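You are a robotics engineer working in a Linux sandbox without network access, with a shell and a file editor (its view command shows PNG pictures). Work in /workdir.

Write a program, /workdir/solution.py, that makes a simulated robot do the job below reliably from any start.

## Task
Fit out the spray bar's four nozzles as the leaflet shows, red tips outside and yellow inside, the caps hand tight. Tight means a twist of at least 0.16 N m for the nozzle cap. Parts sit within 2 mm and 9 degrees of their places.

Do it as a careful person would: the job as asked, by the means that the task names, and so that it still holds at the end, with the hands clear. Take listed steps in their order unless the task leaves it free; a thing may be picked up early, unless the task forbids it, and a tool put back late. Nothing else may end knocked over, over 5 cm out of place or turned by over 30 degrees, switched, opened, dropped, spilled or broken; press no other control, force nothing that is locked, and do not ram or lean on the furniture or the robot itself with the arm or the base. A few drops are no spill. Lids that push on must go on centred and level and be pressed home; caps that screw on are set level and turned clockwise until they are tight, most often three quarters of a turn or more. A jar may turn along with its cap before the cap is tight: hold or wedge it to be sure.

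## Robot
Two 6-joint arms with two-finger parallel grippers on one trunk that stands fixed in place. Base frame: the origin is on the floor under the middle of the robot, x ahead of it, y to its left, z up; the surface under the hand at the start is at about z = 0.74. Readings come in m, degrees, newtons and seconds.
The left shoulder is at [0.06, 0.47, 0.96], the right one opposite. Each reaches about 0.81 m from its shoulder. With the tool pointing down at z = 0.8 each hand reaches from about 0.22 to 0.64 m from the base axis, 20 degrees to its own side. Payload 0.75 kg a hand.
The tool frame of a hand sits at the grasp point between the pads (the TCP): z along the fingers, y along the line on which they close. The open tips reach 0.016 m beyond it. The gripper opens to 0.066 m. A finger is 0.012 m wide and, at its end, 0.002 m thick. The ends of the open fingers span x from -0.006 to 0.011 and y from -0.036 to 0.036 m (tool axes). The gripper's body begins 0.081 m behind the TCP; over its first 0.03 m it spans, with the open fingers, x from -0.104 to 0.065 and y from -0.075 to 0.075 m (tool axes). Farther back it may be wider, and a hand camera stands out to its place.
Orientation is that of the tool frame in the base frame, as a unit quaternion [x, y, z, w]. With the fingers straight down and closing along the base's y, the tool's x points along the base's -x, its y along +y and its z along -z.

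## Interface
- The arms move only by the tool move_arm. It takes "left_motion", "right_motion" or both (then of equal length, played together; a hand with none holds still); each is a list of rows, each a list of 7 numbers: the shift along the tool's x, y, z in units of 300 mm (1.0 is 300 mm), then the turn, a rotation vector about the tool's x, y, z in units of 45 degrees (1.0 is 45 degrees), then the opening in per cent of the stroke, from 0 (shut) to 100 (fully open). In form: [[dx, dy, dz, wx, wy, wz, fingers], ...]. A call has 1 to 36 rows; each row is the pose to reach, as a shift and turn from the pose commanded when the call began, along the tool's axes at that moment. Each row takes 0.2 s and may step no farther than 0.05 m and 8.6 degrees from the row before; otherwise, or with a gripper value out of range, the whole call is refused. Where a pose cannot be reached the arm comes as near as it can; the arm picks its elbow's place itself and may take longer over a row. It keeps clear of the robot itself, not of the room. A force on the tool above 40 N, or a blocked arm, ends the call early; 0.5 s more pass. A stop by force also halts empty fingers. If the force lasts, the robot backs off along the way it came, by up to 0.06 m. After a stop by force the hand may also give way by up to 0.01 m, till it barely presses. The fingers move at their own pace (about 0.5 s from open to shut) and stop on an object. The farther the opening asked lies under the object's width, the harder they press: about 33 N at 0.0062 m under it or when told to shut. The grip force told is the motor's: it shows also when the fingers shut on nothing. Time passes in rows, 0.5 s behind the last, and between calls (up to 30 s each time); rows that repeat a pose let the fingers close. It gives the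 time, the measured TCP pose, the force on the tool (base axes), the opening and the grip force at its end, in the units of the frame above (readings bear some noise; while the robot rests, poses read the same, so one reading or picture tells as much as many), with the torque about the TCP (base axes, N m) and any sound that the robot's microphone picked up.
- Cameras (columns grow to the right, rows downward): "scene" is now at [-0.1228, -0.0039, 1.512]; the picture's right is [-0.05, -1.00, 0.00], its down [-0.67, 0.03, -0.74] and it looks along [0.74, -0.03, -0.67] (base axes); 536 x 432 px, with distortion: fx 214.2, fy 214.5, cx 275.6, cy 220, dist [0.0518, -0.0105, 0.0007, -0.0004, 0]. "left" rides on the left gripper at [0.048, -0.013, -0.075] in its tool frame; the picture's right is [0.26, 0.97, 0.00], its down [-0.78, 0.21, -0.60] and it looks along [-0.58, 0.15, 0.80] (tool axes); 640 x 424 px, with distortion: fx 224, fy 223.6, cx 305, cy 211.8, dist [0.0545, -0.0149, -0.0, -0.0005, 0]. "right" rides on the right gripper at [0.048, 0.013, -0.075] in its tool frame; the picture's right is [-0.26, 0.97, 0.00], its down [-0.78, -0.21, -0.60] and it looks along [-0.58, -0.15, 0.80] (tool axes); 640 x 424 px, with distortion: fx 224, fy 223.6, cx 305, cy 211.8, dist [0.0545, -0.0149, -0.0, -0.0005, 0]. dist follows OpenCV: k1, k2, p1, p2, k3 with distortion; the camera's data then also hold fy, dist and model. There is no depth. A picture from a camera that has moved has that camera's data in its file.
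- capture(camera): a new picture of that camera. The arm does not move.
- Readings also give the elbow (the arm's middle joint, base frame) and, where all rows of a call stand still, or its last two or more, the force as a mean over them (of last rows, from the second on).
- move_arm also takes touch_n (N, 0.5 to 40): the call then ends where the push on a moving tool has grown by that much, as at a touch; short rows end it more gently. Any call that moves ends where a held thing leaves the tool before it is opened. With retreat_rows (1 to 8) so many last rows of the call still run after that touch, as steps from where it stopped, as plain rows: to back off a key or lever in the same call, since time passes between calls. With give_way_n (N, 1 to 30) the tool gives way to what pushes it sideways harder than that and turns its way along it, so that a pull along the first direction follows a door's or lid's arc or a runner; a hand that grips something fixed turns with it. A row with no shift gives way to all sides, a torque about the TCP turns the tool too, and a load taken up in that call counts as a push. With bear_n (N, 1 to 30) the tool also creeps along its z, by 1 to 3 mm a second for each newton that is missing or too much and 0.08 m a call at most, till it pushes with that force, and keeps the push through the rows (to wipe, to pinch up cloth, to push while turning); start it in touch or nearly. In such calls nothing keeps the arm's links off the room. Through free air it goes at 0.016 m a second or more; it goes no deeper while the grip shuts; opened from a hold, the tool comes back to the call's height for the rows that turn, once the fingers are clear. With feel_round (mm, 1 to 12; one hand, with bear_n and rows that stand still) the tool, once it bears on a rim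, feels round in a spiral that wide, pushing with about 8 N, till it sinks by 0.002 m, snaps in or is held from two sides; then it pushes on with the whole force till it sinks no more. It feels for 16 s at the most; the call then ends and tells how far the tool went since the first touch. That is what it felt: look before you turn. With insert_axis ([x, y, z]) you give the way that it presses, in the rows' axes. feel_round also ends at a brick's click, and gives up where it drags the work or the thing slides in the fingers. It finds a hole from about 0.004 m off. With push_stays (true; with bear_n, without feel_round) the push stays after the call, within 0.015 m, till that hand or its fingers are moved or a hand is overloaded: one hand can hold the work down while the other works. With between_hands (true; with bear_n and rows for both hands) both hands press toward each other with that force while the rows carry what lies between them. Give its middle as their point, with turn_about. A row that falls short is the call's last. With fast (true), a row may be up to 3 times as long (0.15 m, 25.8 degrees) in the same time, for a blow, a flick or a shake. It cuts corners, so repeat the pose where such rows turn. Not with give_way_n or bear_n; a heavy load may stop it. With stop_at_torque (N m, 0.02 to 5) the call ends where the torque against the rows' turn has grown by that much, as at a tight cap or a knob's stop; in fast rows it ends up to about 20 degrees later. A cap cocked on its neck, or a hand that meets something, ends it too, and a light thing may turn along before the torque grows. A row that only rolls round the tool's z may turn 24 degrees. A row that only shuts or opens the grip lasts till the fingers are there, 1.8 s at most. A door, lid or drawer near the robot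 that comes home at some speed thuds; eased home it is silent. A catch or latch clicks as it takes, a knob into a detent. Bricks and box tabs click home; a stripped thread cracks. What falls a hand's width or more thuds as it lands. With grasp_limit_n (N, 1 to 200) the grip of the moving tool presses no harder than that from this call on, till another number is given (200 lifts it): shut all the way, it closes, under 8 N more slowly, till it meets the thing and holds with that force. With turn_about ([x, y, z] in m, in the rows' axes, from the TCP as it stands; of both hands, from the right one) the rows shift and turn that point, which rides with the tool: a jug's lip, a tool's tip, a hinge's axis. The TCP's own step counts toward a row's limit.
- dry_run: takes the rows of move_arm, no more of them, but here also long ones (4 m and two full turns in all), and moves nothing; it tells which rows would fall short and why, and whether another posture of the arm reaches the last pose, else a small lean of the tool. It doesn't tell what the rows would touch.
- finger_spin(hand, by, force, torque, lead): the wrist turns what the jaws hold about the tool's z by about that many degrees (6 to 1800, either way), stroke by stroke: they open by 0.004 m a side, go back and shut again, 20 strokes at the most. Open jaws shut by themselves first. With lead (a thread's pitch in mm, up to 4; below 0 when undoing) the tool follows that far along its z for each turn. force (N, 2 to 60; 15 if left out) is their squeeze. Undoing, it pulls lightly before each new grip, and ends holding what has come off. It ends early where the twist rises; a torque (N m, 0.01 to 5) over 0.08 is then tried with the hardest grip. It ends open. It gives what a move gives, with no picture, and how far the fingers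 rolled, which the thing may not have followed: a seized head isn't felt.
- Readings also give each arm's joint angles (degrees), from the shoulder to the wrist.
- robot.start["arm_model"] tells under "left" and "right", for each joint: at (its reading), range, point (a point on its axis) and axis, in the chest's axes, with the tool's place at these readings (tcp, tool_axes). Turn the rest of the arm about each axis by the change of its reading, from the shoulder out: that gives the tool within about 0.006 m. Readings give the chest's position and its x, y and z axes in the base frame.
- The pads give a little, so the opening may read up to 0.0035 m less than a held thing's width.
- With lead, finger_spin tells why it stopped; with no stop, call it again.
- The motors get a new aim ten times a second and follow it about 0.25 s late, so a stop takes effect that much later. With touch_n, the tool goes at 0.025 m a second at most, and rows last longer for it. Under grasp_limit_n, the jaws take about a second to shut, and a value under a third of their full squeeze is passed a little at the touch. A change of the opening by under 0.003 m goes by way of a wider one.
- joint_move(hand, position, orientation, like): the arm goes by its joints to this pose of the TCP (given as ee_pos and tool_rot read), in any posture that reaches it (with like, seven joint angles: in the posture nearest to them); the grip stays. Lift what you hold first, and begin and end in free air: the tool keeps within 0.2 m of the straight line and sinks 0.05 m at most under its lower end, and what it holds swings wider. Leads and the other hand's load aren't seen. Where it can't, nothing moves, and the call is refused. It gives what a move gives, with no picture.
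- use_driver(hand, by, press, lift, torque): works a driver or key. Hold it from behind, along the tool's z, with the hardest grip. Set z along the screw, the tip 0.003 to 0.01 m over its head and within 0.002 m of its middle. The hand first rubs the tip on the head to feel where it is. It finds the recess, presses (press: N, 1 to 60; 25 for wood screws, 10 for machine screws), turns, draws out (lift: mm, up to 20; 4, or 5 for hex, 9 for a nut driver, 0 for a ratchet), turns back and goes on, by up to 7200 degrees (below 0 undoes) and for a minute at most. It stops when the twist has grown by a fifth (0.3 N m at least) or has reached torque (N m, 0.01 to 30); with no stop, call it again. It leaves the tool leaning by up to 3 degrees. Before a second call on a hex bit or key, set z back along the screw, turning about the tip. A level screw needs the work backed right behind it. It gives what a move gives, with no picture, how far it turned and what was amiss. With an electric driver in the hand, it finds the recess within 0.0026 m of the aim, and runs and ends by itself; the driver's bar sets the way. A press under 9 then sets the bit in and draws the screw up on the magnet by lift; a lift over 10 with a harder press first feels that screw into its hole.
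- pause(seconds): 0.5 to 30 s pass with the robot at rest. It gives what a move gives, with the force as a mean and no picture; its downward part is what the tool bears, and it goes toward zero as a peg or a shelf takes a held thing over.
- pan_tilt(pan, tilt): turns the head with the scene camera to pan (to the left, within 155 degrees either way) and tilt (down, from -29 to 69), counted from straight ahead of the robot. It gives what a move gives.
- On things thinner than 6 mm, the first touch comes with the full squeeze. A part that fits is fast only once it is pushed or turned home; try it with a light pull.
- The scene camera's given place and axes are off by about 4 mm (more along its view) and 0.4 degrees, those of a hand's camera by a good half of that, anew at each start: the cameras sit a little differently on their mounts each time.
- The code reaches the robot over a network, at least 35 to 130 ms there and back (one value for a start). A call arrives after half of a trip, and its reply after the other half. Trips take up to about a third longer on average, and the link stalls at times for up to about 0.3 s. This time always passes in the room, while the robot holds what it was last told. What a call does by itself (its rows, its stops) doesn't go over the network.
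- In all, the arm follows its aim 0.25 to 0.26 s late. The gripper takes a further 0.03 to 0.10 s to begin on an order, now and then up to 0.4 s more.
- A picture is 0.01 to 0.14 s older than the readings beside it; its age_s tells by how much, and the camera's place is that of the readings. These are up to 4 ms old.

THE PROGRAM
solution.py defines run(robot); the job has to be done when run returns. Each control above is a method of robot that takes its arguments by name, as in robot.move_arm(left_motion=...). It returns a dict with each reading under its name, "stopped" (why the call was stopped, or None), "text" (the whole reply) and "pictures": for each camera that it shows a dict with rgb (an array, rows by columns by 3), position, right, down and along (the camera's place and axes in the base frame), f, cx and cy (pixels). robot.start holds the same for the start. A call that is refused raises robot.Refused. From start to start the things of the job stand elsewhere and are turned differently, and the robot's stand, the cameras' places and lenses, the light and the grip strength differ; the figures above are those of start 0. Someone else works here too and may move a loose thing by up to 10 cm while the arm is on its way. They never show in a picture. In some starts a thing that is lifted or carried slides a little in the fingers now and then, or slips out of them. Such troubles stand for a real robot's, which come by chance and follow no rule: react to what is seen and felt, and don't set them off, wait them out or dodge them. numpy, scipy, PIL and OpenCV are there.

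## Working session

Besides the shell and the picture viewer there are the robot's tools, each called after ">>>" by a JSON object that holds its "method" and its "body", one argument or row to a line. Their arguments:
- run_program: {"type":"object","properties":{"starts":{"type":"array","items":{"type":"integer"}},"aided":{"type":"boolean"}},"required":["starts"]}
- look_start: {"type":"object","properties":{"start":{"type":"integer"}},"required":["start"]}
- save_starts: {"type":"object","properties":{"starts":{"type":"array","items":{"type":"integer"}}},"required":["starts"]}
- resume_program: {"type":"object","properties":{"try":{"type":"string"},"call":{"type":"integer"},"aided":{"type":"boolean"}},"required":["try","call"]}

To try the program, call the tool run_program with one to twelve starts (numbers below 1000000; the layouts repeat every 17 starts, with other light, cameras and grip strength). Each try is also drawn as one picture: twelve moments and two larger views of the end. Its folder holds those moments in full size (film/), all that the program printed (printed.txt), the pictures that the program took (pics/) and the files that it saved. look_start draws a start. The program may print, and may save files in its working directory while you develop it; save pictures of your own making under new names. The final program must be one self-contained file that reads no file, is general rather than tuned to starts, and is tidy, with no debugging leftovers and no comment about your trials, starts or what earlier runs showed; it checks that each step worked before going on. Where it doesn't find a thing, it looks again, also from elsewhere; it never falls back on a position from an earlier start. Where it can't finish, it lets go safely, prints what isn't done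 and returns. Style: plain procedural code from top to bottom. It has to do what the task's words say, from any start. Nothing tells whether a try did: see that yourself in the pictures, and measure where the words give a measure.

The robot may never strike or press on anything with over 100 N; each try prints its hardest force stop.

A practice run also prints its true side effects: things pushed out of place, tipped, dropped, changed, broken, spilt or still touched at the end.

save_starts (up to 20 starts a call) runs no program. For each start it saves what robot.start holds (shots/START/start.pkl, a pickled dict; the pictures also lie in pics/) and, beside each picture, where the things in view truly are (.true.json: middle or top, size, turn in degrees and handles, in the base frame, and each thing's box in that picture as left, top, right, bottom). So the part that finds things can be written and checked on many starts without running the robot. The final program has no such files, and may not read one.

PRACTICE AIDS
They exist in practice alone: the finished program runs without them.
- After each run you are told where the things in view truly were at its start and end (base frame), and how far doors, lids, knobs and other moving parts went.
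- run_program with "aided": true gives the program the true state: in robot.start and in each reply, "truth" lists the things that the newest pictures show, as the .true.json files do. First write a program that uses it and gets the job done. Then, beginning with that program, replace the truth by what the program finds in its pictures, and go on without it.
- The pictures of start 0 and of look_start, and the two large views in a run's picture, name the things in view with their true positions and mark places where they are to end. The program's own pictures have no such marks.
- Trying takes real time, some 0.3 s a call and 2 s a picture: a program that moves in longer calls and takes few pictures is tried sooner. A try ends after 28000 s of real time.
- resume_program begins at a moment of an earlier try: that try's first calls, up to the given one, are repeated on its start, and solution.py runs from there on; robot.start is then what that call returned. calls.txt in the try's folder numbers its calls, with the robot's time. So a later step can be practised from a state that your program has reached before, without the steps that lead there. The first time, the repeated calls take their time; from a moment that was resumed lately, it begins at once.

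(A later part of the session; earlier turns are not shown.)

```bash
cd /workdir && cat x/e20.py; cat nt.sh; cat ed.py; ls runs | tail -12
```

```text
EXTRA={"until":8,"patience":6}
_insert=insert
def insert(world,arm,index):
    rng=np.random.default_rng(int(world['board'][1,3]*1000)%100000+world['done'])
    if 'faults' not in world: world['faults']={5,6,7}
    if world['done'] not in world['faults']: return _insert(world,arm,index)
    world['faults'].remove(world['done']); kind=arm['load'][0]
    top=None
    for slant in (-24,22):
        SLANT['core']=slant
        try:
            if top is None: top,foot=hover(world,arm,index)
        finally: SLANT['core']=-8
    if top is None: return _insert(world,arm,index)
    above=shifted(grip_pose(arm),8*Z)
    settle(world,arm,top+rng.uniform(-3,1)*Z,arm['load'][1][:3,3],0.6)
    set_fingers(world,arm,arm['width']+10); arm['load']=None
    note('  FAULT',kind,look(world,arm)['n'],true(top,60))
    glide(world,arm,above,45,pace=5)
    return True
_work=work
def work(world):
    _work(world); index=0
    world.update(neck_visited=False, turned=0.0, stops=0, doubts=0)
    for _ in range(5):
        if not world['neck_visited']: bring_part(world,'cap',index,4)
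        if world['neck_visited']: check_neck(world,'cap',index)
        if world['stops'] and world['turned']>1000: break
    note('STEP 20 probe call',world['calls']); keep(world,'s20')
    top=neck_top(world,index)
    arm=max(world["arms"].values(),key=lambda arm:(plan_strokes(arm,top),arm is nearest_arm(world,top)))
    (swing,lean),middle=plan_strokes(arm,top),bearing(arm,top)+180
    travel(world,arm,screw_pose(top+21*Z,middle,lean),50); view=sight(world,arm)
    centre=apply(view["to_arm"],neck_in(world,view,index))-6*Z
    glide(world,arm,screw_pose(centre,middle,lean),46,pace=5)
    def yaw():
        look(world,arm); T=[t for t in LOG[-1]['reply']['truth'] if 'cap' in t['name'] and t['centre'][2]>.79]
        return T[0]['yaw'] if T else 999
    def path(a,b): return [solve_joints(arm,screw_pose(centre,middle+s,lean)) for s in np.linspace(a,b,int(abs(a-b)/4)+2)[1:]]
    def twist(F,deg):
        y=yaw(); a=deg/2+5
        drive(world,arm,path(wrapped(heading_of(arm)-middle),a+np.sign(deg)*4)+path(a+np.sign(deg)*4,a)); set_fingers(world,arm,0,grasp_limit_n=F); y1=yaw()
        drive(world,arm,path(a,a-deg)); r=LOG[-1]['reply']; y2=yaw()
        if deg>0: drive(world,arm,path(a-deg,a-deg-16),46)
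        else: set_fingers(world,arm,46)
        y3=yaw(); note('TW',F,deg,'yaw',y,y1,y2,y3,'tq',r[arm['hand']+'_ft_torque'][2],r[arm['hand']+'_grasp_force'],r.get('sound',''))
        return wrapped(y3-y)
    for rep in range(2):
        twist(25,45); twist(25,45)
        for F in (2,5,9,14,20,25):
            if twist(F,-8)>1: break
        for F in (2,5,9,14,20):
            if twist(F,-8)>1: break
        twist(20,-40)
        for F in (2,2,4,7,11,16): twist(F,40)
        for F in (2,5,9,14,20,25):
            if twist(F,-8)>1: break
#!/bin/bash
# nt.sh run fromstep tostep [grep -v pattern]
awk -v a=$2 -v b=$3 '/^STEP/{s=$2} s>=a&&s<=b' /workdir/runs/*$1/notes.txt | grep -v "^ [ -][-0-9]\|^board\|^fingers\|^reset\|^  neck\|^calib${4:+\\|$4}" | sed 's/  */ /g; s/\[ /[/g; s/ \]/]/g; s/str [0-9,-]*,78[45] t[0-9] y[-0-9]*;\?//; s/\( t[0-9]*\) y[-0-9]*/\1/g; s/\(\.[0-9]\)[0-9]\([] ]\)/\1\2/g; s/; the commanded pose.*//' | cut -c1-150

def sub(f,*pairs):
    s=open(f).read()
    for a,b in pairs:
        assert s.count(a)==1,(f,a,s.count(a)); s=s.replace(a,b)
    open(f,'w').write(s)
def redef(f,name,new):
    import re
    s=open(f).read(); a=s.index('def '+name+'('); m=re.search(r'\n\n\n(?=\S|$)',s[a:]); b=a+m.end() if m else len(s)
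    open(f,'w').write(s[:a]+(new.strip('\n')+'\n\n\n' if new.strip() else '')+s[b:])
032_start55
032_start58
032_start60
032_start64
032_start65
032_start67
033_start55
033_start58
033_start60
033_start61
033_start64
033_start67
```

```bash
cd /workdir && ./nt.sh 033_start67 5 5 | head -70
```

```text
STEP 5 core 1 call 195 time 373.0
 direct 11.31
 refit 69 0.8 [0.1 0.1 0.0]
 refit 70 0.8 [-0.3 -0.0 -0.]
 pick left core [15 41 0] err [0.4 1.0 -0.7] 2 T:cor 553,245,758 t0
 closed 0.0
TROUBLE the fingers missed a core
parts red 0.7 t0 red 0.7 t0 red 0.4 t145 blu 0.7 t0 blu 0.7 t0el 0.8 t0el 0.8 t0 cor 0.7 t0 cor 0.8 t0 cor 0.7 t35 cap 0.7 t0 cap 0.6 t0 cap 0.6 t0 ca
call 267
 direct 11.31
 refit 99 0.8 [0.5 -0.0 0.0]
 refit 100 0.8 [0.1 -0.0 0.]
 pick left core [15 41 0] err [1.0 0.1 0.2] 1 T:cor 610,257,758 t0
 closed 13.6
 in hand 101 0.5 [0.6 -0.0 -0.0] turn -1.6 T:cor 577,7,831 t22
 top [579.8 1.1 807.8] foot [-7.4 -0.1 4.5] err [0.0 -0.5 1.6] 1
 in hand 102 0.4 [0.0 0.0 0.8] turn 2.5 T:cor 579,7,819 t23
 top [580.5 0.9 807.7] foot [-7.3 -0.2 4.6] err [-0.6 -0.2 -0.7] 3
 FAULT core 103 T:cor 580,5,809 t29
 on neck 104 core 0.6 [0.1 -0.3 3.7] other 0.8 [0.3 -0.4 9.3] 28.9 T:cor 580,5,809 t28
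TROUBLE a pose is out of the left arm's reach
parts red 0.7 t0 red 0.7 t0 red 0.4 t145 blu 0.8 t0 blu 0.7 t0el 0.8 t0el 0.8 t0 cor 0.8 t0 cor 0.7 t37 cap 0.7 t0 cap 0.6 t0 cap 0.6 t0 cap 0.6 t0 ca
call 358
 on neck 134 core 0.6 [0.0 -0.0 0.6] other 0.8 [0.7 -0.7 8.3] 22.6 T:cor 580,5,809 t28
TROUBLE a pose is out of the left arm's reach
parts red 0.7 t0 red 0.7 t1 red 0.4 t147 blu 0.8 t0 blu 0.7 t0el 0.8 t0el 0.8 t0 cor 0.8 t0 cor 0.7 t36 cap 0.7 t0 cap 0.6 t0 cap 0.7 t0 cap 0.6 t0 ca
call 425
 on neck 164 core 0.6 [-0.0 -0.1 0.9] other 0.7 [0.8 -0.6 9.1] 29.4 T:cor 580,5,809 t28
TROUBLE a pose is out of the left arm's reach
parts red 0.7 t0 red 0.7 t0 red 0.4 t141 red 0.4 t151 blu 0.8 t0 blu 0.7 t0el 0.8 t0el 0.8 t0 cor 0.8 t0 cor 0.7 t38 cap 0.7 t0 cap 0.6 t0 cap 0.6 t0 
call 492
 on neck 194 core 0.6 [-0.0 -0.1 0.7] other 0.7 [0.7 -0.4 7.9] 38.2 T:cor 580,5,809 t28
```

```bash
cd /workdir && ./nt.sh 033_start55 7 7 | head -50; echo ------; ./nt.sh 033_start61 0 3 "   top\|  down\|  open\|on neck" | head -90
```

```text
STEP 7 core 3 call 459 time 879.3
 direct 11.57
 refit 156 0.8 [0.0 -0.0 0.0]
 refit 157 0.8 [-0.0 0.0 -0.]
 pick right core [45 32 0] err [0.2 -0.1 -0.3] 2 T:cor 345,64,758 t0
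 closed 13.6
 in hand 158 0.4 [0.4 0.1 -0.0] turn -0.4 T:cor 530,-73,831 t24;
 top [528.8 -74.1 809.5] foot [-8.4 0.0 4.5] err [-0.2 0.7 3.1] 2
 in hand 159 0.5 [1.8 0.0 -1.7] turn -47.3 T:cor 531,-75,819 t25;
 in hand 160 0.6 [-0.2 -0.0 0.1] turn -0.0 T:cor 539,-72,862 t51;
HINDRANCE stopped in row 6 (right hand): the force on the tool passed its limit at 40 N (the readings are from after the stop)
TROUBLE the robot reports: stopped in row 6 (right hand): the force on the tool passed its limit at 40 N (the readings are from after the stop)
 in hand 161 0.8 [-0.3 0.2 -0.7] turn 46.5 T:cor 452,-74,772 t34
 set down [450.5 -73.8 761.4] tilt 35.5 gap 0.4 [-0.1 0.4 0.2]
parts red 0.7 t0 red 0.7 t0 blu 0.8 t0 blu 0.8 t0el 0.8 t0el 0.7 t0 cor 0.7 t0 cap 0.4 t87 cap 0.7 t0 cap 0.5 t89 cap 0.7 t0 cap 0.7 t0 cap 0.4 t98 st
call 559
 on neck 192 core 0.4 [0.1 -0.5 -2.8] other 0.2 [-0.2 -1.1 8.8] 6.8 T:
 direct 12.0
 refit 194 0.8 [-0.2 0.4 0.0]
 refit 195 0.8 [-0.4 0.3 -0.]
 pick right core [0 32 0] err [-0.0 -0.6 -0.8] 4 T:cor 451,-73,758 t0
 closed 13.3
 in hand 196 0.7 [1.2 -0.1 -2.0] turn 0.6 T:cor 533,-76,833 t8
 top [529.0 -73.7 808.4] foot [-6.7 -0.3 3.1] err [0.7 1.2 2.0] 3
 in hand 197 0.8 [0.3 -0.1 -1.0] turn 3.1 T:cor 530,-76,819 t9;
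 top [528.9 -73.8 808.5] foot [-7.2 -0.2 3.8] err [-0.1 -0.5 0.7] 3
 down core 0 [0.2 0.0 -2.4] left 1.8 198 T:cor 531,-74,811 t8
 down core 1.0 [1.6 0.0 -2.2] left 2.1 199 T:cor 532,-74,811 t8
 open 200 T:cor 531,-74,800 t0;
 on neck 201 core 0.7 [0.1 -0.0 1.4] other 0.6 [0.4 0.4 8.7] 14.7 T:cor 531,-74,800 t0
 direct 12.0
 refit 203 0.6 [-0.2 0.1 0.1]
 refit 204 0.6 [-0.1 0.0 0.]
 pick left cap [30 32 0] err [0.4 1.0 -0.7] 1 T:cap 417,118,763 t0
 closed 29.9
 in hand 205 0.6 [-0.1 0.1 0.9] turn -0.3 T:cor 530,196,800 t0;cap 531,197,838 t0
 top [527.8 197.2 808.7] foot [-8.9 -0. 7.1] err [0.9 -0.3 1.5] 2
 in hand 206 0.8 [-0.1 0.2 1.0] turn 0.5 T:cor 530,196,800 t0;cap 529,196,825 t1
 top [527.7 197.2 808.5] foot [-8.7 0.2 7.2] err [0.8 0.0 -0.7] 1
 down cap 0 [1.2 -1.0 -8.0] left 1.9 207 T:cor 530,196,800 t0;cap 531,195,809 t1
 down cap 1.0 [1.4 -1.4 -8.9] left 1.0 208 T:cor 531,195,800 t1;cap 531,195,808 t1
 open 209 T:cor 530,195,800 t0;cap 530,195,808 t0
 on neck 210 cap 0.7 [-0.0 -0.3 0.5] other 0.7 [-0.2 -0.9 1.0] 1.1 T:cor 530,195,800 t0;cap 530,195,808 t0
 stroke left 60 -25 119 [-0.1 -0.5 -0.0] [1.1 1.5 -0.5] 29.9 0.0 [-7.5, 3.6, 2.2] 24.4
 stroke left 60 -25 239 [-0.1 -0.1 0.0] [0.8 1.2 -0.9] 29.9 0.0 [-6.0, 2.4, 1.6] 24.2
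 stroke left 60 -25 358 [0.2 -0.2 0.8] [0.8 0.4 0.2] 29.9 0.0 [-7.0, 2.9, 3.5] 23.5
 stroke left 60 -25 478 [-0.4 -0.5 0.9] [0.8 1.6 0.2] 29.9 0.1 [-5.6, 2.6, 1.6] 23.7
 stroke left 60 -25 597 [-0.4 -0.4 -0.4] [0.6 1.7 -1.3] 29.9 0.1 [-5.8, 2.2, 0.6] 23.6
 stroke left 60 -25 717 [-1.0 -0.6 0.8] [0.7 1.9 0.] 29.9 0.0 [-8.4, 4.5, 2.2] 24.3
 stroke left 60 -25 836 [0.3 -0.3 0.4] [0.7 1.5 -0.3] 29.6 0.0 [-7.4, 2.8, 1.9] 23.3
------
STEP 0 strainer 0 call 0 time None
parts red 0.8 t0 red 0.7 t0 blu 0.8 t0 blu 0.7 t0el 0.8 t0el 0.8 t0 cor 0.8 t0 cor 0.8 t0 cor 0.8 t0 cor 0.7 t0 cap 0.7 t0 cap 0.6 t0 cap 0.6 t42 cap 
call 71
 inspect strainer [31, 32, 33, 34] 0.6 [470.3 393.8 746.4] tilt 86.9 63.0 T:str 467,398,746 t83
 direct -inf
 indirect 10.59
 refit 35 0.5 [-0.2 -1.2 -0.0]
 refit 36 0.5 [-0.1 0.0 -0.0]
 pick left strainer [243. 33. 0.] err [-0.7 -0.3 -0.9] 2 T:str 467,398,746 t83
 closed 14.0
 in hand 37 0.5 [-2.1 0.0 2.3] turn -11.5 T:str 362,150,774 t83
 set down [361.3 148.0 761.5] tilt 78.3 gap -1.5 [0.6 -0.7 -0.3]
 direct 12.0
 refit 38 0.9 [0.0 -0.0 -0.0]
 refit 39 0.9 [-0.0 -0.0 0.]
 pick left strainer [195 32 0] err [-0.7 0.3 -0.6] 2 T:str 340,241,766 t0
 closed 14.0
 in hand 40 0.8 [0.1 0.0 -0.3] turn 1.1 T:str 529,195,842 t1
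 in hand 41 0.8 [0.1 0.0 -0.3] turn 1.1 T:str 530,195,829 t1
STEP 1 strainer 1 call 120 time 245.8
 inspect strainer [46, 47, 48] 0.6 [277.6 154.4 747.3] tilt 82.6 -163.4 T:str 277,156,746 t83
 direct -inf
 indirect -4.52
 refit 49 0.5 [-0.6 -0.6 -0.2]
 refit 50 0.4 [-0.1 -0.0 -0.2]
 pick left strainer [17. -15. -3.] err [-0.7 0.6 0.4] 3 T:str 277,156,746 t83
 closed 8.8
 in hand 51 0.4 [-0.4 0.1 -0.1] turn -5.2 T:str 412,61,771 t92
 set down [410.4 57.8 761.4] tilt 84.7 gap 1.2 [1.9 -1.4 -0.8]
 inspect strainer [52, 53, 54, 55] 0.5 [360.5 148.2 760.6] tilt 83.9 52.5 T:str 360,152,760 t83
 direct -inf
 indirect 11.06
 refit 56 0.4 [-0.6 -1.3 -0.1]
 refit 57 0.4 [-0.0 0.6 -0.0]
 pick left strainer [233. 33. 0.] err [-0.8 -0.3 -0.9] 3 T:str 360,152,760 t83
 closed 14.0
 in hand 58 0.5 [-2.5 0.0 3.6] turn -7.7 T:str 364,150,774 t86
 set down [362.3 147.3 761.5] tilt 82.1 gap -2.1 [-0.6 -0.4 0.7]
 inspect strainer [59, 60, 61, 62] 0.5 [362.4 147.2 760.7] tilt 84.2 54.0 T:str 362,151,760 t83
 direct -inf
 indirect 11.01
 refit 63 0.4 [-0.5 -0.8 -0.0]
 refit 64 0.4 [-0.0 -0.2 -0.0]
 pick left strainer [234. 33. 0.] err [-0.1 -0.7 0.0] 2 T:str 362,151,760 t83
 closed 14.0
 in hand 65 0.5 [-1.4 0.0 3.0] turn -9.6 T:str 362,150,775 t85
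 set down [361.7 147.2 761.5] tilt 80.3 gap -1.3 [-0.3 -0.7 -0.4]
 inspect strainer [66, 67, 68, 69] 0.5 [362.0 146.5 760.4] tilt 83.4 52.8 T:str 362,150,760 t83
 direct -inf
 indirect 11.13
 refit 70 0.4 [-1.0 -0.8 -0.0]
 refit 71 0.4 [0.1 0.3 -0.0]
 pick left strainer [233. 33. 0.] err [0.4 -0.6 -0.2] 2 T:str 362,150,760 t83
 closed 14.0
 in hand 72 0.5 [-2.7 0.2 4.9] turn 3.7 T:str 363,151,774 t86
 set down [361.4 146.8 761.5] tilt 93.7 gap -4.8 [-0.2 -0.2 -0.8]
 inspect strainer [73, 74, 75, 76] 0.5 [357.6 148.0 760.9] tilt 85.9 57.9 T:str 357,152,760 t83
 direct -inf
 indirect 11.37
 refit 77 0.3 [-1.1 -1.0 -0.0]
TROUBLE a strainer is not where it was
parts red 0.8 t0 red 0.7 t0 blu 0.8 t0 blu 0.7 t0el 0.8 t0el 0.8 t0 cor 0.8 t0 cor 0.8 t0 cor 0.7 t0 cor 0.7 t0 cap 0.4 t86 cap 0.7 t0 cap 0.7 t0 cap 
call 298
 inspect strainer [108, 109, 110, 111] 0.5 [357.5 148.3 760.3] tilt 82.9 57.3 T:str 357,152,760 t83
 direct -inf
 indirect 7.52
 refit 112 0.2 [-0.5 -0.2 -0.1]
TROUBLE a strainer is not where it was
parts red 0.8 t0 red 0.7 t0 blu 0.8 t0 blu 0.7 t0el 0.8 t0el 0.9 t0 cor 0.8 t0 cor 0.8 t0 cor 0.7 t0 cor 0.7 t0 cap 0.4 t87 cap 0.7 t0 cap 0.7 t0 cap 
call 378
 inspect strainer [143, 144, 145, 146] 0.5 [357.5 148.4 760.3] tilt 83.0 57.1 T:str 357,152,760 t83
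 direct -inf
 indirect 7.38
 refit 147 0.4 [-0.2 0.8 0.0]
 refit 148 0.3 [0.2 0.8 0.1]
 pick left strainer [57. -45. 0.] err [-0.6 -0.6 -0.7] 1 T:str 357,152,760 t83
 closed 14.0
 in hand 149 0.6 [-0.2 0.0 0.0] turn 0.6 T:str 361,150,776 t0
 set down [361.5 145.6 766.] tilt 0.7 gap -0.0 [-0.2 0.9 -1.0]
 direct 12.0
 refit 150 0.9 [-0.3 0.0 0.]
 refit 151 0.9 [-0. -0.2 0.]
 pick left strainer [270 32 0] err [-0.6 -0.4 -0.8] 2 T:str 361,149,766 t0
 closed 14.0
 in hand 152 0.8 [0.3 0.0 -0.3] turn 0.7 T:str 529,105,843 t1
 in hand 153 0.8 [0.3 0.0 -0.3] turn 0.7 T:str 530,105,830 t2
STEP 2 strainer 2 call 433 time 975.6
 inspect strainer [159, 160, 161, 162] 0.5 [409.6 57.3 760.1] tilt 84.9 31.0 T:str 411,62,760 t83
 direct -inf
 indirect 4.37
```

```bash
cd /workdir && cat x/e19.py; grep -h "^CT\|^TEST\|^CLOSE" runs/032_*/notes.txt | head -5; ls runs/032_start55; grep -c "" runs/032_*/notes.txt; tail -12 runs/032_start67/notes.txt | cut -c1-220
```

```text
plain_fingers=set_fingers; CUR={}
def set_fingers(world,arm,opening,**o):
    if 'grasp_limit_n' not in o: return plain_fingers(world,arm,opening,**o)
    view=sight(world,arm); part=dict(CUR['part']); refit_part(world,view,part)
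    g=inverse(view['to_arm'])@grip_pose(arm); d=apply(g,FINGER_END[1])-part['place'][:3,3]; fw=unit(g[:3,2]*(1,1,0))
    CUR['geo']=[view['n'],d@fw,d@np.cross(Z,fw),4-d[2],(azimuth(g[:3,1])-azimuth(part['place'][:3,0]))%60]; CUR['w']=[]
    for f in CUR['force']:
        plain_fingers(world,arm,opening,grasp_limit_n=f); CUR['w'].append(round(arm['width'],1))
def run(robot):
    world = {"robot": robot, "arms": {hand: make_arm(robot.start, hand) for hand in HANDS},"board": None, "parts": [], "done": 0,"calls":0}
    take_stock(world); keep(world,'t0'); rng=np.random.default_rng(int(world['board'][1,3]*1000)%100000)
    for part in [p for p in world['parts'] if p['kind']=='core' and p['score']>.6 and is_level(p)]:
        for n in range(12):
            arm=nearest_arm(world,part['place'][:3,3]); pts=obstacles(world,part['place'][:3,3],part)
            GRIP_END['core']=float(rng.choice([1,0.])); ahead=float(rng.choice([-1,1])); CUR.update(part=part,force=[(20,),(30,),(7,30)][rng.integers(3)],geo=None)
            H=[h for h in range(0,360,10) if merit(world,arm,grasp_on(part,(h,32,0)),28,pts)>9]
            if not H: break
            ok=1
            try:
                pick(world,arm,part,(float(rng.choice(H)),32,ahead))
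                held=in_hand(arm,sight(world,arm)); g=grip_pose(arm); g=shifted(g,(part['place'][2,3]-(g@held)[2,3]+1)*Z); CUR['w'].append(round(tilt_of(g@held)))
                glide(world,arm,g,pace=6); plain_fingers(world,arm,28); glide(world,arm,shifted(g,26*Z))
            except RuntimeError as e:
                ok=0; note('TROUBLE',e); plain_fingers(world,arm,40); reset_aim(world,arm)
            arm['load']=None; look(world,arm); c=part['place'][:3,3]
            if CUR['geo']: note('RES',ok,sum(CUR['force']),GRIP_END['core'],ahead,*CUR['geo'],CUR['w'],true(c,40))
            world['parts']=[p for p in world['parts'] if p is not part]
            T=[np.array(t['centre'])*1000 for t in LOG[-1]['reply']['truth'] if 'core' in t['name'] and t['tilt']%180<3]
            T=[t for t in T if all(length(t-p['place'][:3,3])>12 for p in world['parts']) and length(t-c)<120]
            if not ok:
                if not T: break
                part['place'][:3,3]=min(T,key=lambda t:length(t-c))
            world['parts'].append(part)
calls.txt
film
film.png
log.pkl
notes.txt
pics
printed.txt
solution.py
t0.pkl
runs/032_start55/notes.txt:300
runs/032_start58/notes.txt:279
runs/032_start60/notes.txt:399
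runs/032_start64/notes.txt:312
runs/032_start65/notes.txt:296
runs/032_start67/notes.txt:302
  refit 203 0.86 [ 0.04 -0.06 -0.  ]
  closed 13.3 [-0.86  0.91 -1.65]
  in hand 204 0.73 [-0.43  0.03  0.53] turn 3.45 T:cor 410,171,782 t1 y-35
RES 1 37 0.0 -1.0 203 -1.71 0.23 2.59 29.44 [13.9, 13.3, 3] T:cor 410,170,758 t0 y-35
  refit 206 0.87 [-0.23 -1.32  0.  ]
  touch 0.91
  refit 207 0.87 [-0.22  0.01 -0.  ]
  pick left core [100.  32.  -1.] err [ 0.18 -0.26  0.67] 2 T:cor 410,170,758 t0 y-35
  refit 208 0.87 [ 0.07 -0.04  0.  ]
  closed 13.3 [-0.  -0.  -0.1]
  in hand 209 0.79 [-0.21  0.02  0.59] turn 2.82 T:cor 412,166,786 t1 y-35
RES 1 30 1.0 -1.0 208 -0.95 0.44 3.09 38.82 [13.3, 2] T:cor 413,163,758 t0 y-35
```

```bash
cd /workdir && cat src/25_models.py; grep -h -A1 "pick .* core" runs/033_*/notes.txt | grep -v "^--" | paste - - | sed 's/  */ /g' | cut -c1-150
```

```text
# ---------------------------------------------------------------- the things, as measured
# The board's frame has its origin in the middle of its top, and the bar's on the board under its
# tee. A part's frame is in its middle, with z the way that is up when it is fitted.

BOARD_HALF, BOARD_THICK = np.array([150.0, 320.0]), 14.0
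BAR_ON_BOARD = pose((74.4, 0, 0))
NECKS = [pose((0, y, 55)) for y in (135, 45, -45, -135)]
BORE = 8.0
HOLDERS = [pose((-15.3, 75 + 58 * k, 0)) for k in range(4)]

BOARD = shape(
    *[box(-150, 150, -320, 320, low, low + 4.9, None, 2.0) for low in (-5, -BOARD_THICK)],
    box(-150, 150, -320, 320, -0.1, 0, "green", 10.0),
    box(48.5, 60.5, -161.5, 161.5, 0, 9.3, "dark"),
    *[box(48.5, 101.5, low, low + 11.5, 0, 9.3, "dark") for low in (-161.5, 150)],
    *[box(90, 101.5, low, low + 20, 0, 9.3, "dark") for low in (-150, 130)],
    *[ring(3, 10, "bright", pose((x, y, 0))) for x in (54.5, 95.5) for y in (-155.5, 155.5)],
    *[ring(5.5, 10.5, "dark", holder) for holder in HOLDERS],
    *[cylinder(8.2, 0, 10.5, None, holder) for holder in HOLDERS],
    *[box(59.5, 89.5, neck[1, 3] - 15, neck[1, 3] + 15, 0, 63, None) for neck in NECKS],
    box(67, 83, -135, 135, 10, 26, None), box(65, 120, -10, 10, 8, 28, None))

NECK = shape(box(-14, 14, -14, 14, -46, -25, "dark", 1.5), cylinder(10.5, -16, 0, "dark"),
             cylinder(12, -25, -17, None), ring(BORE, 0, "dark"))
NECK_WALL = box(BORE, 10.5, -4.4, 4.4, -30, 0, None)  # an eighth of it

BAR = shape(
    *[box(-14, 14, neck[1, 3] - 14, neck[1, 3] + 14, 9, 30, "dark") for neck in NECKS],
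    *[cylinder(10.5, -16, 0, "dark", neck) for neck in NECKS],
    *[cylinder(12, -25, -17, None, neck) for neck in NECKS],
    box(-10.3, 10.3, -10.3, 10.3, 8.7, 28.3, "brass"), box(5, 45, -10, 10, 8, 28, None),
    cylinder(8, -135, 135, None, pose((0, 0, 18), turn(X, 90))))

PARTS = {
    "strainer": shape(cylinder(7.5, 10, 12, "bright"), ring(3.3, 12, "dark"),
                      cylinder(4.7, -9.5, 10, "grey"), cylinder(5.1, -12, -9.5, "bright"),
                      cylinder(5.1, -1.3, 0.3, "bright")),
    "core": shape(prism(circle(7.5, 6), -4, 4, "brass")),
    **{colour: shape(cylinder(7.5, -7.5, -2.5, colour), cylinder(5.7, -2.5, 4.7, colour),
                     cylinder(4.2, 4.7, 7.5, colour), ring(0.75, 7.5, "dark", count=8))
       for colour in ("red", "yellow", "blue")},
    "cap": shape(cylinder(15, -9, 9, "grey"), ring(5.8, 9, "dark"),
                 ring(11.3, 9, "dark", pose(axes=turn(X, 180)))),
}
RADII = {kind: 15.0 if kind == "cap" else 7.5 for kind in PARTS}

# Corners of a finger: y counts outward from its pad, and z back from its end.
FINGER_END = np.array([(5.24, 0, 0), (-5.24, 0, 0)])
FINGER_HULL = np.array([(4.6, 0, 0), (-4.6, 0, 0), (-36, 9.4, -71), (15, 8, -75), (5.5, 36, -37),
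                        (20, 50, -60), (-36, 70, -75), (20, 70, -75)])

# Corners of the convex pieces of a hand, from the middle between the fingers' ends.
FINGER = np.array([(5.3, 0, 0), (-5.3, 0, 0), (5.3, 2.5, 0), (-5.3, 2, 0), (9.2, 14.4, -25),
                   (-36, 0, -80), (-36, 30, -80), (18, 0, -80), (18, 40, -80)])
HAND_BODY = [np.array([(x, y, z) for x in xs for y in (-half, half) for z in (front, -135)], float)
             for xs, half, front in (((-40, 25), 76, -92), ((20, 63), 36, -90), ((-108, -30), 26, -116))]


def on_finger(points, width, side):
    return (np.asarray(points) + Y * width / 2) * (1, side, 1)


def finger_edges(width):
    lines = []
    for side in (-1, 1):
        front, back, inner, outer = on_finger([*FINGER_END, (-15.85, 2.89, -30), (9.2, 14.4, -25)],
                                              width, side)
        lines += [line(front, back, Z, "dark"), line(back, inner, -side * Y, "dark"),
                  line(front, outer, Z, "dark")]
    return shape(*lines)


 pick left core [90 32 0] err [-0.16 0.29 -0.46] 4 T:cor 346,406,744 t0 y-118	 closed 13.6
 pick left core [60 32 0] err [ 0.26 0.06 -0.67] 2 T:cor 442,349,758 t0 y-67	 closed 13.6
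 pick left core [225 32 0] err [-0.68 -0.51 -0.93] 3 T:cor 322,322,758 t0 y-109	 closed 13.6
 pick right core [45 32 0] err [ 0.26 -0.18 -0.34] 2 T:cor 345,64,758 t0 y93	 closed 13.6
 pick right core [ 0 32 0] err [-0.04 -0.64 -0.81] 4 T:cor 451,-73,758 t0 y-7	 closed 13.3
 pick left core [30 32 0] err [ 0.23 0.37 -0.82] 3 T:cor 544,326,758 t0 y-88	 closed 13.4
 pick left core [180 32 0] err [ 0.02 -0.92 -0.92] 1 T:cor 338,232,744 t0 y26	 closed 13.4
 pick right core [60 32 0] err [ 0.81 0.28 -0.8 ] 2 T:cor 501,35,758 t0 y11	 closed 13.4
 pick right core [ 0 32 0] err [-0.36 -0.53 -0.83] 3 T:cor 420,11,758 t0 y33	 closed 13.4
 pick left core [ 0 32 0] err [-0.4 -0.5 -0.16] 3 T:cor 532,176,758 t0 y107	 closed 13.5
 pick left core [15 32 0] err [ 0.7 -0.58 -0.47] 1 T:cor 367,19,758 t0 y-96	 closed 13.5
 pick right core [15 37 0] err [0.63 0.5 0.13] 3 T:cor 421,8,758 t0 y-156	 closed 13.5
 pick right core [345 32 0] err [ 0.32 0.17 -0.56] 1 T:cor 414,-38,758 t0 y106	 closed 13.5
 pick left core [255 32 0] err [-0.03 -0.86 1.16] 4 T:cor 507,254,758 t0 y38	 refit 192 0.77 [-0.06 0.02 0. ]
 pick left core [255 32 0] err [-0.67 0.1 -0.94] 3 T:cor 507,254,758 t0 y38	 closed 13.3
 pick left core [45 32 0] err [-0.01 -0.31 -1. ] 3 T:cor 412,187,758 t0 y51	 closed 13.3
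 pick left core [ 0 37 0] err [ 0.11 -0.14 -0.77] 2 T:cor 489,149,758 t0 y161	 closed 13.3
 pick right core [15 32 0] err [-0.47 0.51 0.05] 3 T:cor 478,-17,758 t0 y126	 closed 13.3
 pick left core [300 32 0] err [ 0.74 0.09 -0.84] 2 T:cor 478,353,744 t0 y117	 closed 13.3
 pick left core [45 32 0] err [0.34 0.15 0.39] 2 T:cor 514,301,758 t0 y166	 closed 13.6
 pick right core [75 32 0] err [ 0.08 0.06 -0.41] 2 T:cor 363,114,758 t0 y-174	 closed 13.3
 pick right core [105 32 0] err [0.66 0.81 0.32] 3 T:cor 401,-118,758 t0 y88	 closed 13.6
 pick left core [270 32 0] err [ 0.9 -0.88 -0.6 ] 1 T:cor 381,263,758 t0 y-18	 closed 13.3
 pick left core [15 41 0] err [ 0.46 1.04 -0.7 ] 2 T:cor 553,245,758 t0 y14	 closed 0.0
 pick left core [15 41 0] err [1.04 0.13 0.2 ] 1 T:cor 610,257,758 t0 y-46	 closed 13.6
 pick left core [ 2. 8. -3.] err [-0.71 -0.31 0.03] 2 T:cor 347,79,747 t35 y-28	 closed 13.9
 pick right core [75 32 0] err [0.82 0.44 0.89] 3 T:cor 443,3,758 t0 y-54	 closed 13.3
 pick right core [345 32 0] err [ 0.27 -0.52 -1.63] 5 T:cor 413,-41,758 t0 y86	 refit 212 0.89 [-0.21 0.2 0. ]
 pick right core [345 32 0] err [ 0.01 -0.22 -0.9 ] 3 T:cor 413,-41,758 t0 y86	 closed 13.3
```

```bash
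cd /workdir && grep -h "^RES" runs/032_*/notes.txt | python3 -c "
import sys,numpy as np
R=np.array([[float(w) for w in l.split()[1:10]] for l in sys.stdin])
for F in (20,30,37):
    r=R[R[:,1]==F]; print(F,len(r),'fail',(r[:,0]==0).sum())
    r=r[np.argsort(r[:,7])]
    print(' '.join('%s%.1f/%.1f'%('' if x[0] else 'X',x[7],x[5]) for x in r))
"; grep -h "^RES 0" runs/032_*/notes.txt | cut -c1-200
python3 - <<'E'
import pickle,numpy as np
exec(open('dev.py').read())
E
```

```text
20 68 fail 1
X0.9/-1.5 1.0/1.0 1.0/-0.3 1.1/-1.1 1.1/0.7 1.1/0.7 1.1/-1.2 1.2/-1.9 1.3/-0.3 1.3/-0.9 1.4/-0.8 1.5/1.0 1.6/0.8 1.6/-1.4 1.7/0.6 1.7/-1.7 1.7/0.8 1.8/-1.6 1.8/-1.0 1.9/-1.7 2.1/-1.1 2.1/0.3 2.1/0.2 2.1/-0.6 2.2/-1.0 2.2/1.5 2.2/0.9 2.3/1.3 2.4/0.3 2.4/0.5 2.4/-2.0 2.5/0.6 2.5/0.5 2.5/0.4 2.5/0.6 2.5/0.5 2.5/-2.3 2.5/0.7 2.6/0.6 2.6/0.5 2.7/0.9 2.7/-0.1 2.7/-0.8 2.7/0.3 2.7/-1.6 2.8/1.0 2.8/1.0 2.8/-0.2 2.8/0.2 2.8/-1.2 2.9/0.3 2.9/-0.4 2.9/0.2 3.0/-0.3 3.0/0.5 3.0/0.5 3.0/1.0 3.1/0.5 3.1/-1.7 3.2/-0.7 3.2/0.0 3.2/0.4 3.4/1.3 3.5/-0.3 3.6/1.1 3.6/0.7 3.7/-1.2 4.3/-1.3
30 67 fail 5
X0.5/1.8 1.0/-0.8 X1.1/-1.7 1.1/1.1 1.1/-1.5 1.1/0.7 1.2/-2.1 X1.2/-1.4 1.2/1.0 X1.3/-1.3 1.4/0.8 1.4/0.6 1.4/1.1 X1.5/-1.5 1.5/0.2 1.5/0.8 1.6/-1.2 1.7/-1.1 1.8/-1.4 1.9/0.5 1.9/0.2 1.9/-2.0 2.0/-1.4 2.0/-0.0 2.0/-2.1 2.0/0.9 2.1/0.8 2.1/0.6 2.1/-1.4 2.2/0.5 2.2/0.2 2.2/-1.0 2.3/0.8 2.3/-2.4 2.3/0.8 2.3/-1.7 2.4/1.4 2.4/-0.2 2.5/0.6 2.5/-1.3 2.5/-1.8 2.5/-1.6 2.6/-1.5 2.6/-2.3 2.6/1.2 2.6/0.6 2.6/0.0 2.7/-1.3 2.8/0.1 2.8/-2.1 2.9/-0.0 2.9/0.6 2.9/-1.5 2.9/0.6 3.0/-1.8 3.0/-1.5 3.1/1.5 3.1/-0.9 3.1/-0.3 3.1/-1.7 3.4/0.8 3.4/0.5 3.4/0.7 3.5/0.1 3.6/-1.2 3.6/0.6 3.7/0.3
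37 89 fail 3
0.3/-1.4 0.9/0.3 1.1/-1.1 1.2/0.5 1.2/-1.4 X1.2/-1.0 1.2/0.6 1.3/-1.3 1.3/0.7 1.3/0.8 1.4/0.8 1.4/-2.7 1.5/-0.8 1.5/-0.2 1.6/-1.4 1.6/-1.9 1.7/-1.5 1.7/-2.0 1.7/-2.0 X1.7/-0.8 1.7/-2.1 1.8/-0.7 1.8/-2.0 1.8/-2.0 1.9/-2.0 1.9/-1.2 1.9/-0.0 1.9/0.9 2.0/1.1 2.0/0.7 2.0/-1.8 2.1/0.3 2.1/0.6 2.1/1.0 2.1/0.2 2.1/-1.3 2.1/0.2 2.2/-1.5 2.3/0.6 2.3/1.1 2.3/0.3 2.4/-1.8 2.4/0.7 2.4/1.1 2.4/-0.1 2.4/-0.7 2.4/-1.7 2.4/0.7 2.4/-1.4 2.5/0.8 2.5/-1.2 2.5/0.6 2.5/-0.9 2.5/-1.4 2.6/-1.7 2.6/-1.4 2.6/-1.9 X2.7/0.5 2.7/-1.8 2.7/0.5 2.7/-2.0 2.8/-1.8 2.8/-0.2 2.8/-1.8 2.9/-0.9 2.9/0.4 3.0/-1.3 3.0/-1.0 3.1/0.4 3.1/-1.9 3.1/0.1 3.1/0.9 3.1/0.1 3.2/-2.0 3.2/0.8 3.3/-1.1 3.3/-2.0 3.3/0.1 3.3/-1.7 3.3/0.2 3.4/0.9 3.5/0.7 3.5/-1.3 3.5/0.3 3.9/1.0 4.0/-0.2 4.0/0.2 4.2/-2.5 4.3/-1.7
RES 0 30 1.0 1.0 153 1.81 -0.15 0.51 20.4 [0.0] T:
RES 0 30 1.0 -1.0 133 -1.31 0.5 1.26 23.65 [0.0] T:
RES 0 37 0.0 -1.0 154 -1.01 0.28 1.2 46.82 [14.0] T:
RES 0 30 1.0 -1.0 82 -1.69 -0.63 1.09 0.18 [0.0] T:cor 493,-42,758 t0 y-44
RES 0 30 1.0 -1.0 96 -1.5 -0.23 1.46 17.21 [0.0] T:cor 359,40,758 t0 y37
RES 0 37 0.0 1.0 131 0.48 0.31 2.71 9.4 [14.2, 13.3, 2] T:cor 359,37,758 t0 y56
RES 0 37 1.0 -1.0 146 -0.81 -1.01 1.73 55.97 [0.0, 0.0] T:cor 275,126,744 t0 y80
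RES 0 30 1.0 -1.0 150 -1.38 1.31 1.22 20.02 [0.0] T:
RES 0 20 1.0 -1.0 159 -1.54 0.43 0.9 30.46 [0.0] T:
```

```bash
cd /workdir && cat dev.py; cat t15.py; cat src/50_looking.py
```

```text
import os
os.environ['OMP_NUM_THREADS']='1'; os.environ['OPENBLAS_NUM_THREADS']='1'
import glob,pickle,sys,time,json
for _f in sorted(glob.glob('/workdir/src/*.py')): exec(compile(open(_f).read(),_f,'exec'))
np.set_printoptions(precision=2,suppress=True,linewidth=170)
def draw(view,matches,scale=2,crop=None,gain=1.3):
    im=np.clip(view['rgb'][:,:,::-1]*gain,0,255).astype(np.uint8); x0=y0=0
    if crop is not None:
        x0,y0,w,h=[int(v) for v in crop]; im=cv2.getRectSubPix(im,(w,h),(x0+(w-1)/2,y0+(h-1)/2))
    im=cv2.resize(im,None,fx=scale,fy=scale,interpolation=cv2.INTER_CUBIC)
    for m in matches:
        if not len(m['points']): continue
        for p,a in zip(pixels_of(view,m['points']),agreement(m)):
            cv2.circle(im,(int((p[0]-x0+.5)*scale),int((p[1]-y0+.5)*scale)),1,(0,255,0) if a>0.4 else (255,0,255),-1)
    return im
def tile(ims,cols,out='v/a.png'):
    h=max(i.shape[0] for i in ims); w=max(i.shape[1] for i in ims); M=np.zeros(((len(ims)+cols-1)//cols*h,cols*w,3),np.uint8)
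    for k,i in enumerate(ims): M[k//cols*h:k//cols*h+i.shape[0],k%cols*w:k%cols*w+i.shape[1]]=i
    cv2.imwrite('/workdir/'+out,M)
def lens_of(p): return np.r_[p['f'],p['fy'],p['cx'],p['cy'],p['dist']]
def read_log(run):
    L=[]
    with open(run+'/log.pkl','rb') as f:
        while True:
            try: L.append(pickle.load(f))
            except Exception: break
    return L
def run_dir(key):
    return sorted(glob.glob(f'/workdir/runs/*{key}'))[-1] if not os.path.isdir(key) else key
def load_views(run,world=None,only=None):
    L=[e for e in read_log(run) if e['kind']=='look']
    files=sorted([f for f in glob.glob(run+'/pics/*.png') if not f.endswith('scene.png') and not os.path.basename(f).startswith('000_')],key=lambda f:int(os.path.basename(f).split('_')[0]))[-len(L):]
    V=[]
    for e,f in zip(L,files):
        if only is not None and e['n'] not in only: continue
        v=dict(e['view']); v['file']=f; v['rgb']=cv2.imread(f)[:,:,::-1].copy(); v['smooth']=cv2.GaussianBlur(v['rgb'],(0,0),.7); v['free']=np.zeros((424,640),np.uint8)
        if world is not None:
            a=world['arms'][v['hand']]; v['camera']=true_camera(a,v['q']); mask_fingers(a,v); place_camera(world,v)
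        V.append(v)
    return V
def truths(s):
    th={}
    for d in glob.glob('/workdir/shots/*'):
        if int(d.split('/')[-1])%17!=s%17: continue
        for c in ['scene','left','right']:
            for t in json.load(open(f'{d}/pics/000_{c}.true.json'))['things']: th[(t['name'],tuple(np.round(t['centre'],2)))]=t
    return list(th.values())
def closeup(v,c,half=25,step=.3,matches=()):
    e=v['camera'][:3,3]; d=unit(c-e); a=unit(np.cross(d,Z+.01*X)); b=np.cross(d,a)
    g=np.mgrid[-half:half:step,-half:half:step]; G=c+g[0][...,None]*b+g[1][...,None]*a
    im=cv2.remap(cv2.imread(v['file']),pixels_of(v,G).astype(np.float32),None,cv2.INTER_CUBIC)
    for m in matches:
        for p,ok in zip(m['points'],agreement(m)):
            p=e+(p-e)*((c-e)@d)/((p-e)@d)-c
            cv2.circle(im,(int((p@a+half)/step),int((p@b+half)/step)),1,(0,255,0) if ok>.4 else (255,0,255),-1)
    return im

def sub(f,*pairs):
    s=open(f).read()
    for a,b in pairs:
        assert s.count(a)==1,(f,a,s.count(a)); s=s.replace(a,b)
    open(f,'w').write(s)
def survey_of(key,which):
    """world and views of the which-th survey of a run (groups of looks between scene captures)"""
    run=run_dir(key); pics=sorted([os.path.basename(f) for f in glob.glob(run+'/pics/*.png') if not os.path.basename(f).startswith('000_')],key=lambda f:int(f.split('_')[0]))
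    n=0; starts=[]
    for p in pics:
        if p.endswith('scene.png'): starts.append(n)
        else: n+=1
    L=[e for e in read_log(run) if e['kind']=='look']; a=starts[which]; b=a; hands=[]
    while b<len(L) and L[b]['width']>60 and not (hands and hands[-1]=='right' and (L[b]['hand']=='left' or L[b]['call']-L[b-1]['call']>3 and len(hands)>24)): hands.append(L[b]['hand']); b+=1
    w=pickle.load(open(run+'/t0.pkl','rb')); T={}
    for e in L[a:b]:
        for t in e['reply'].get('truth',[]):
            if 'centre' in t and any(k in t['name'] for k in ('nozzle','swirl','spray tip')): T[(t['name'],tuple(np.round(t['centre'],3)))]=t
    return w,load_views(run,w,only=range(a+1,b+1)),list(T.values())
from dev import *
# t15.py run pkl n:x,y,z ... close-ups
ims=[]
for spec in sys.argv[1:]:
    r,pk,ns,c=spec.split(':'); run=run_dir(r); w=pickle.load(open(f'{run}/{pk}.pkl','rb'))
    for v in load_views(run,w,only=[int(n) for n in ns.split(',')]): ims.append(np.clip(closeup(v,np.array(eval(c),float),float(os.environ.get('H',30)),float(os.environ.get('H',30))/110)*1.4,0,255).astype(np.uint8))
tile(ims,int(os.environ.get('C',6)))
# ---------------------------------------------------------------- looking and calibrating

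def make_view(picture):
    free = np.zeros(picture["rgb"].shape[:2], np.uint8)
    free[3:-3, 3:-3] = 1
    return {"smooth": cv2.GaussianBlur(np.asarray(picture["rgb"], np.uint8), (0, 0), 0.7),
            "lens": np.r_[picture["f"], picture["fy"], picture["cx"], picture["cy"], picture["dist"]],
            "camera": camera_pose(picture), "free": free}


def mask_fingers(arm, view, margin=5):
    view["free"][3:-3, 3:-3] = 1
    for side in (-1, 1):
        corners = apply(inverse(arm["camera"]), on_finger(FINGER_HULL, view["width"], side))
        hull = cv2.convexHull(np.rint(project(view["lens"], corners)).astype(np.int32))
        cv2.fillConvexPoly(view["free"], hull, 0)
        cv2.polylines(view["free"], [hull], True, 0, margin)


def look(world, arm):
    """A picture from this hand, placed by the arm's readings."""
    reply = world["robot"].capture(camera=arm["hand"])
    view = make_view(reply["pictures"][arm["hand"]])
    view.update(hand=arm["hand"], q=arm["q"], width=arm["width"], camera=true_camera(arm, arm["q"]))
    mask_fingers(arm, view)
    trace(world, arm, "look", reply, view=view)  #dev
    return view


def find_board(world):
    """The board's pose from the head camera: the greenest rectangle of its size."""
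    view = make_view(world["robot"].capture(camera="scene")["pictures"]["scene"])
    world["calls"] += 1  #dev
    height, step = TABLE_TOP + BOARD_THICK, 4.0
    grid = np.stack([*np.mgrid[100:900:step, -700:700:step], np.full((200, 350), height)], axis=-1)
    colours = np.log(10.0 + sample(view["smooth"], pixels_of(view, grid)))
    green = np.clip(colours[..., 1] - colours[..., 0], -0.3, 0.3).astype(np.float32)
    offsets = np.stack([*np.mgrid[-55:56, -95:96], np.zeros((111, 191))], axis=-1) * step
    found = []
    for yaw in range(-12, 13):
        beyond = (np.abs((offsets @ turn(Z, yaw))[..., :2]) - BOARD_HALF).max(axis=-1)
        pattern = (-np.sign(beyond) * (np.abs(beyond) < 25)).astype(np.float32)
        scores = cv2.filter2D(green, -1, pattern / np.abs(pattern).sum())
        best = np.unravel_index(scores.argmax(), scores.shape)
        found.append((scores[best], pose(grid[best], turn(Z, yaw))))
    score, board = max(found, key=lambda item: item[0])
    note("board", score, board[:3, 3], board[1, 0])  #dev
    if score < 0.03:
        raise RuntimeError("the board was not seen")
    return board


def calibrate_fingers(arm, views):
    """Find where the hand's camera sits from where it sees the ends of the open fingers."""
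    blend = {"smooth": sum(view["smooth"] / np.float32(len(views)) for view in views),
             "lens": views[0]["lens"], "camera": arm["camera"],
             "free": np.ones_like(views[0]["free"])}
    guesses = [pose((x, y, z)) for x in (-4, 0, 4) for y in (-4, 0, 4) for z in (-5, 0, 5)]
    place, score = best_fit([blend], finger_edges(np.median([view["width"] for view in views])),
                            guesses, [3, 3, 3, 0, 0, 0], (10, 6, 3, 2))
    note("fingers", arm["hand"], place[:3, 3], score)  #dev
    if score < 0.6:
        raise RuntimeError("the fingers were not seen")
    arm["camera"] = inverse(place) @ arm["camera"]
    for view in views:
        mask_fingers(arm, view)


def arm_rows(arm, q, match):
    """Pixels that edges move with errors in the arm's base, its joints and its hand."""
    tool, jacobian = forward(arm, q + arm["offsets"])
    grip = grip_pose(arm, q)
    return -np.c_[twist_rows(match, arm["points"][1]), twist_rows(match, tool[:3, 3]) @ jacobian,
                  twist_rows(match, grip[:3, 3]) @ block_diag(grip[:3, :3], grip[:3, :3])]


def calibrate_arms(world, views):
    """Fit the errors in each arm's geometry, and the board's place, to the pictures."""
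    state, board = np.zeros(39), world["board"]
    spread = ([1.5] * 3 + [0.01] * 3 + [0.05] * 6 + [1] * 3 + [0.005] * 3) * 2 + [4, 4, 0.01]
    for reach in (36, 24, 14, 9, 6, 4, 3, 3, None):
        for arm, errors in zip(world["arms"].values(), state[:36].reshape(2, 6, 3)):
            shoulder = arm["points"][1]
            arm["base"] = pose(shoulder + errors[0], rotation(errors[1])) @ pose(-shoulder)
            arm["offsets"] = errors[2:4].flatten()
            arm["end"] = pose(FINGERTIP + errors[4], rotation(errors[5]))
        world["board"] = pose(board[:3, 3] + (*state[36:38], 0),
                              rotation(state[38] * Z) @ board[:3, :3])
        world["bar"] = world["board"] @ BAR_ON_BOARD
        if reach is None:
            break
        rows, matches = [], []
        for view in views:
            arm, column = world["arms"][view["hand"]], 18 * HANDS.index(view["hand"])
            view["camera"] = true_camera(arm, view["q"])
            for model, place in ((BOARD, world["board"]), (BAR, world["bar"])):
                match = match_edges(view, model, place, reach)
                match["clear"] *= (reach < 10) | (model["tone"][match["chosen"]] == "green")
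                block = np.zeros((len(match["offset"]), len(state)))
                block[:, column:column + 18] = arm_rows(arm, view["q"], match)
                block[:, 36:] = twist_rows(match, world["board"][:3, 3])[:, [0, 1, 5]]
                rows.append(block)
                matches.append(match)
        match = joined(matches)
        state += robust_step(np.vstack(rows), match["offset"], 0.6 / reach * match["clear"], state,
                             spread, reach / 3)
    note("calibration", (state * (([1] * 3 + [57.3] * 9 + [1] * 3 + [57.3] * 3) * 2 + [1, 1, 57.3])).round(1), agreement(match, 2).mean(), agreement(match, .7).mean())  #dev
    if agreement(match, 2).mean() < 0.35:
        raise RuntimeError("the pictures do not fit the board")


def place_camera(world, view):
    """Correct the camera's pose by the edges of the board and the bar."""
    state = np.zeros(6)
    for reach in (6, 3, 2):
        eye = view["camera"][:3, 3]
        matches = [match_edges(view, BOARD, world["board"], reach),
                   match_edges(view, BAR, world["bar"], reach)]
        match = joined(matches)
        step = robust_step(-twist_rows(match, eye), match["offset"], 0.3 * match["clear"], state,
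                           [1.2] * 3 + [0.004] * 3, reach / 3)
        state += step
        view["camera"] = pose(eye + step[:3], rotation(step[3:]) @ view["camera"][:3, :3])
    view["fit"] = state * [1, 1, 1, 57.3, 57.3, 57.3], agreement(match).sum()  #dev


def sight(world, arm):
    """A picture placed by the board and the bar, with the way from it to the arm's own reckoning."""
    view = look(world, arm)
    place_camera(world, view)
    view["to_arm"] = true_camera(arm, view["q"]) @ inverse(view["camera"])
    return view


def viewpoint(arm, point, preferred, lean=30.0):
    """An easy pose with the fingers' ends at the point, its heading near the preferred one."""
    choices = []
    for heading in range(0, 360, 15):
        grip = pose(point, hand_axes(preferred + heading, lean))
        room = length((apply(grip, (-60, 0, -130)) - arm["points"][1])[:2])
        if room > 190 and ease(arm, solve_joints(arm, grip)) > 8:
            choices.append((min(heading, 360 - heading), grip))
    return min(choices, key=lambda choice: choice[0])[1] if choices else None


def survey(world, arm):
    """Pictures of this arm's side of the table from many postures."""
    views, side = [], SIDE[arm["hand"]]
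    for x, height, swing, across in ((-185, 125, 40, (-110, 10, 130, 250, 370)),
                                     (-60, 150, 180, (420, 300, 180)),
                                     (40, 125, -35, (420, 290, 160, 40)),
                                     (-70, 125, -30, (-100, 20, 170))):
        for y in across:
            point = np.array([world["board"][0, 3] + x, side * y, TABLE_TOP + height])
            reach = (point - arm["points"][1]) * (1, 1, 0)
            point += unit(reach) * max(0.0, 260 - length(reach))
            grip = viewpoint(arm, point, bearing(arm, point) + side * swing)
            if grip is not None:
                travel(world, arm, grip, STROKE)
                views.append(look(world, arm))
    park(world, arm)
    return views
```

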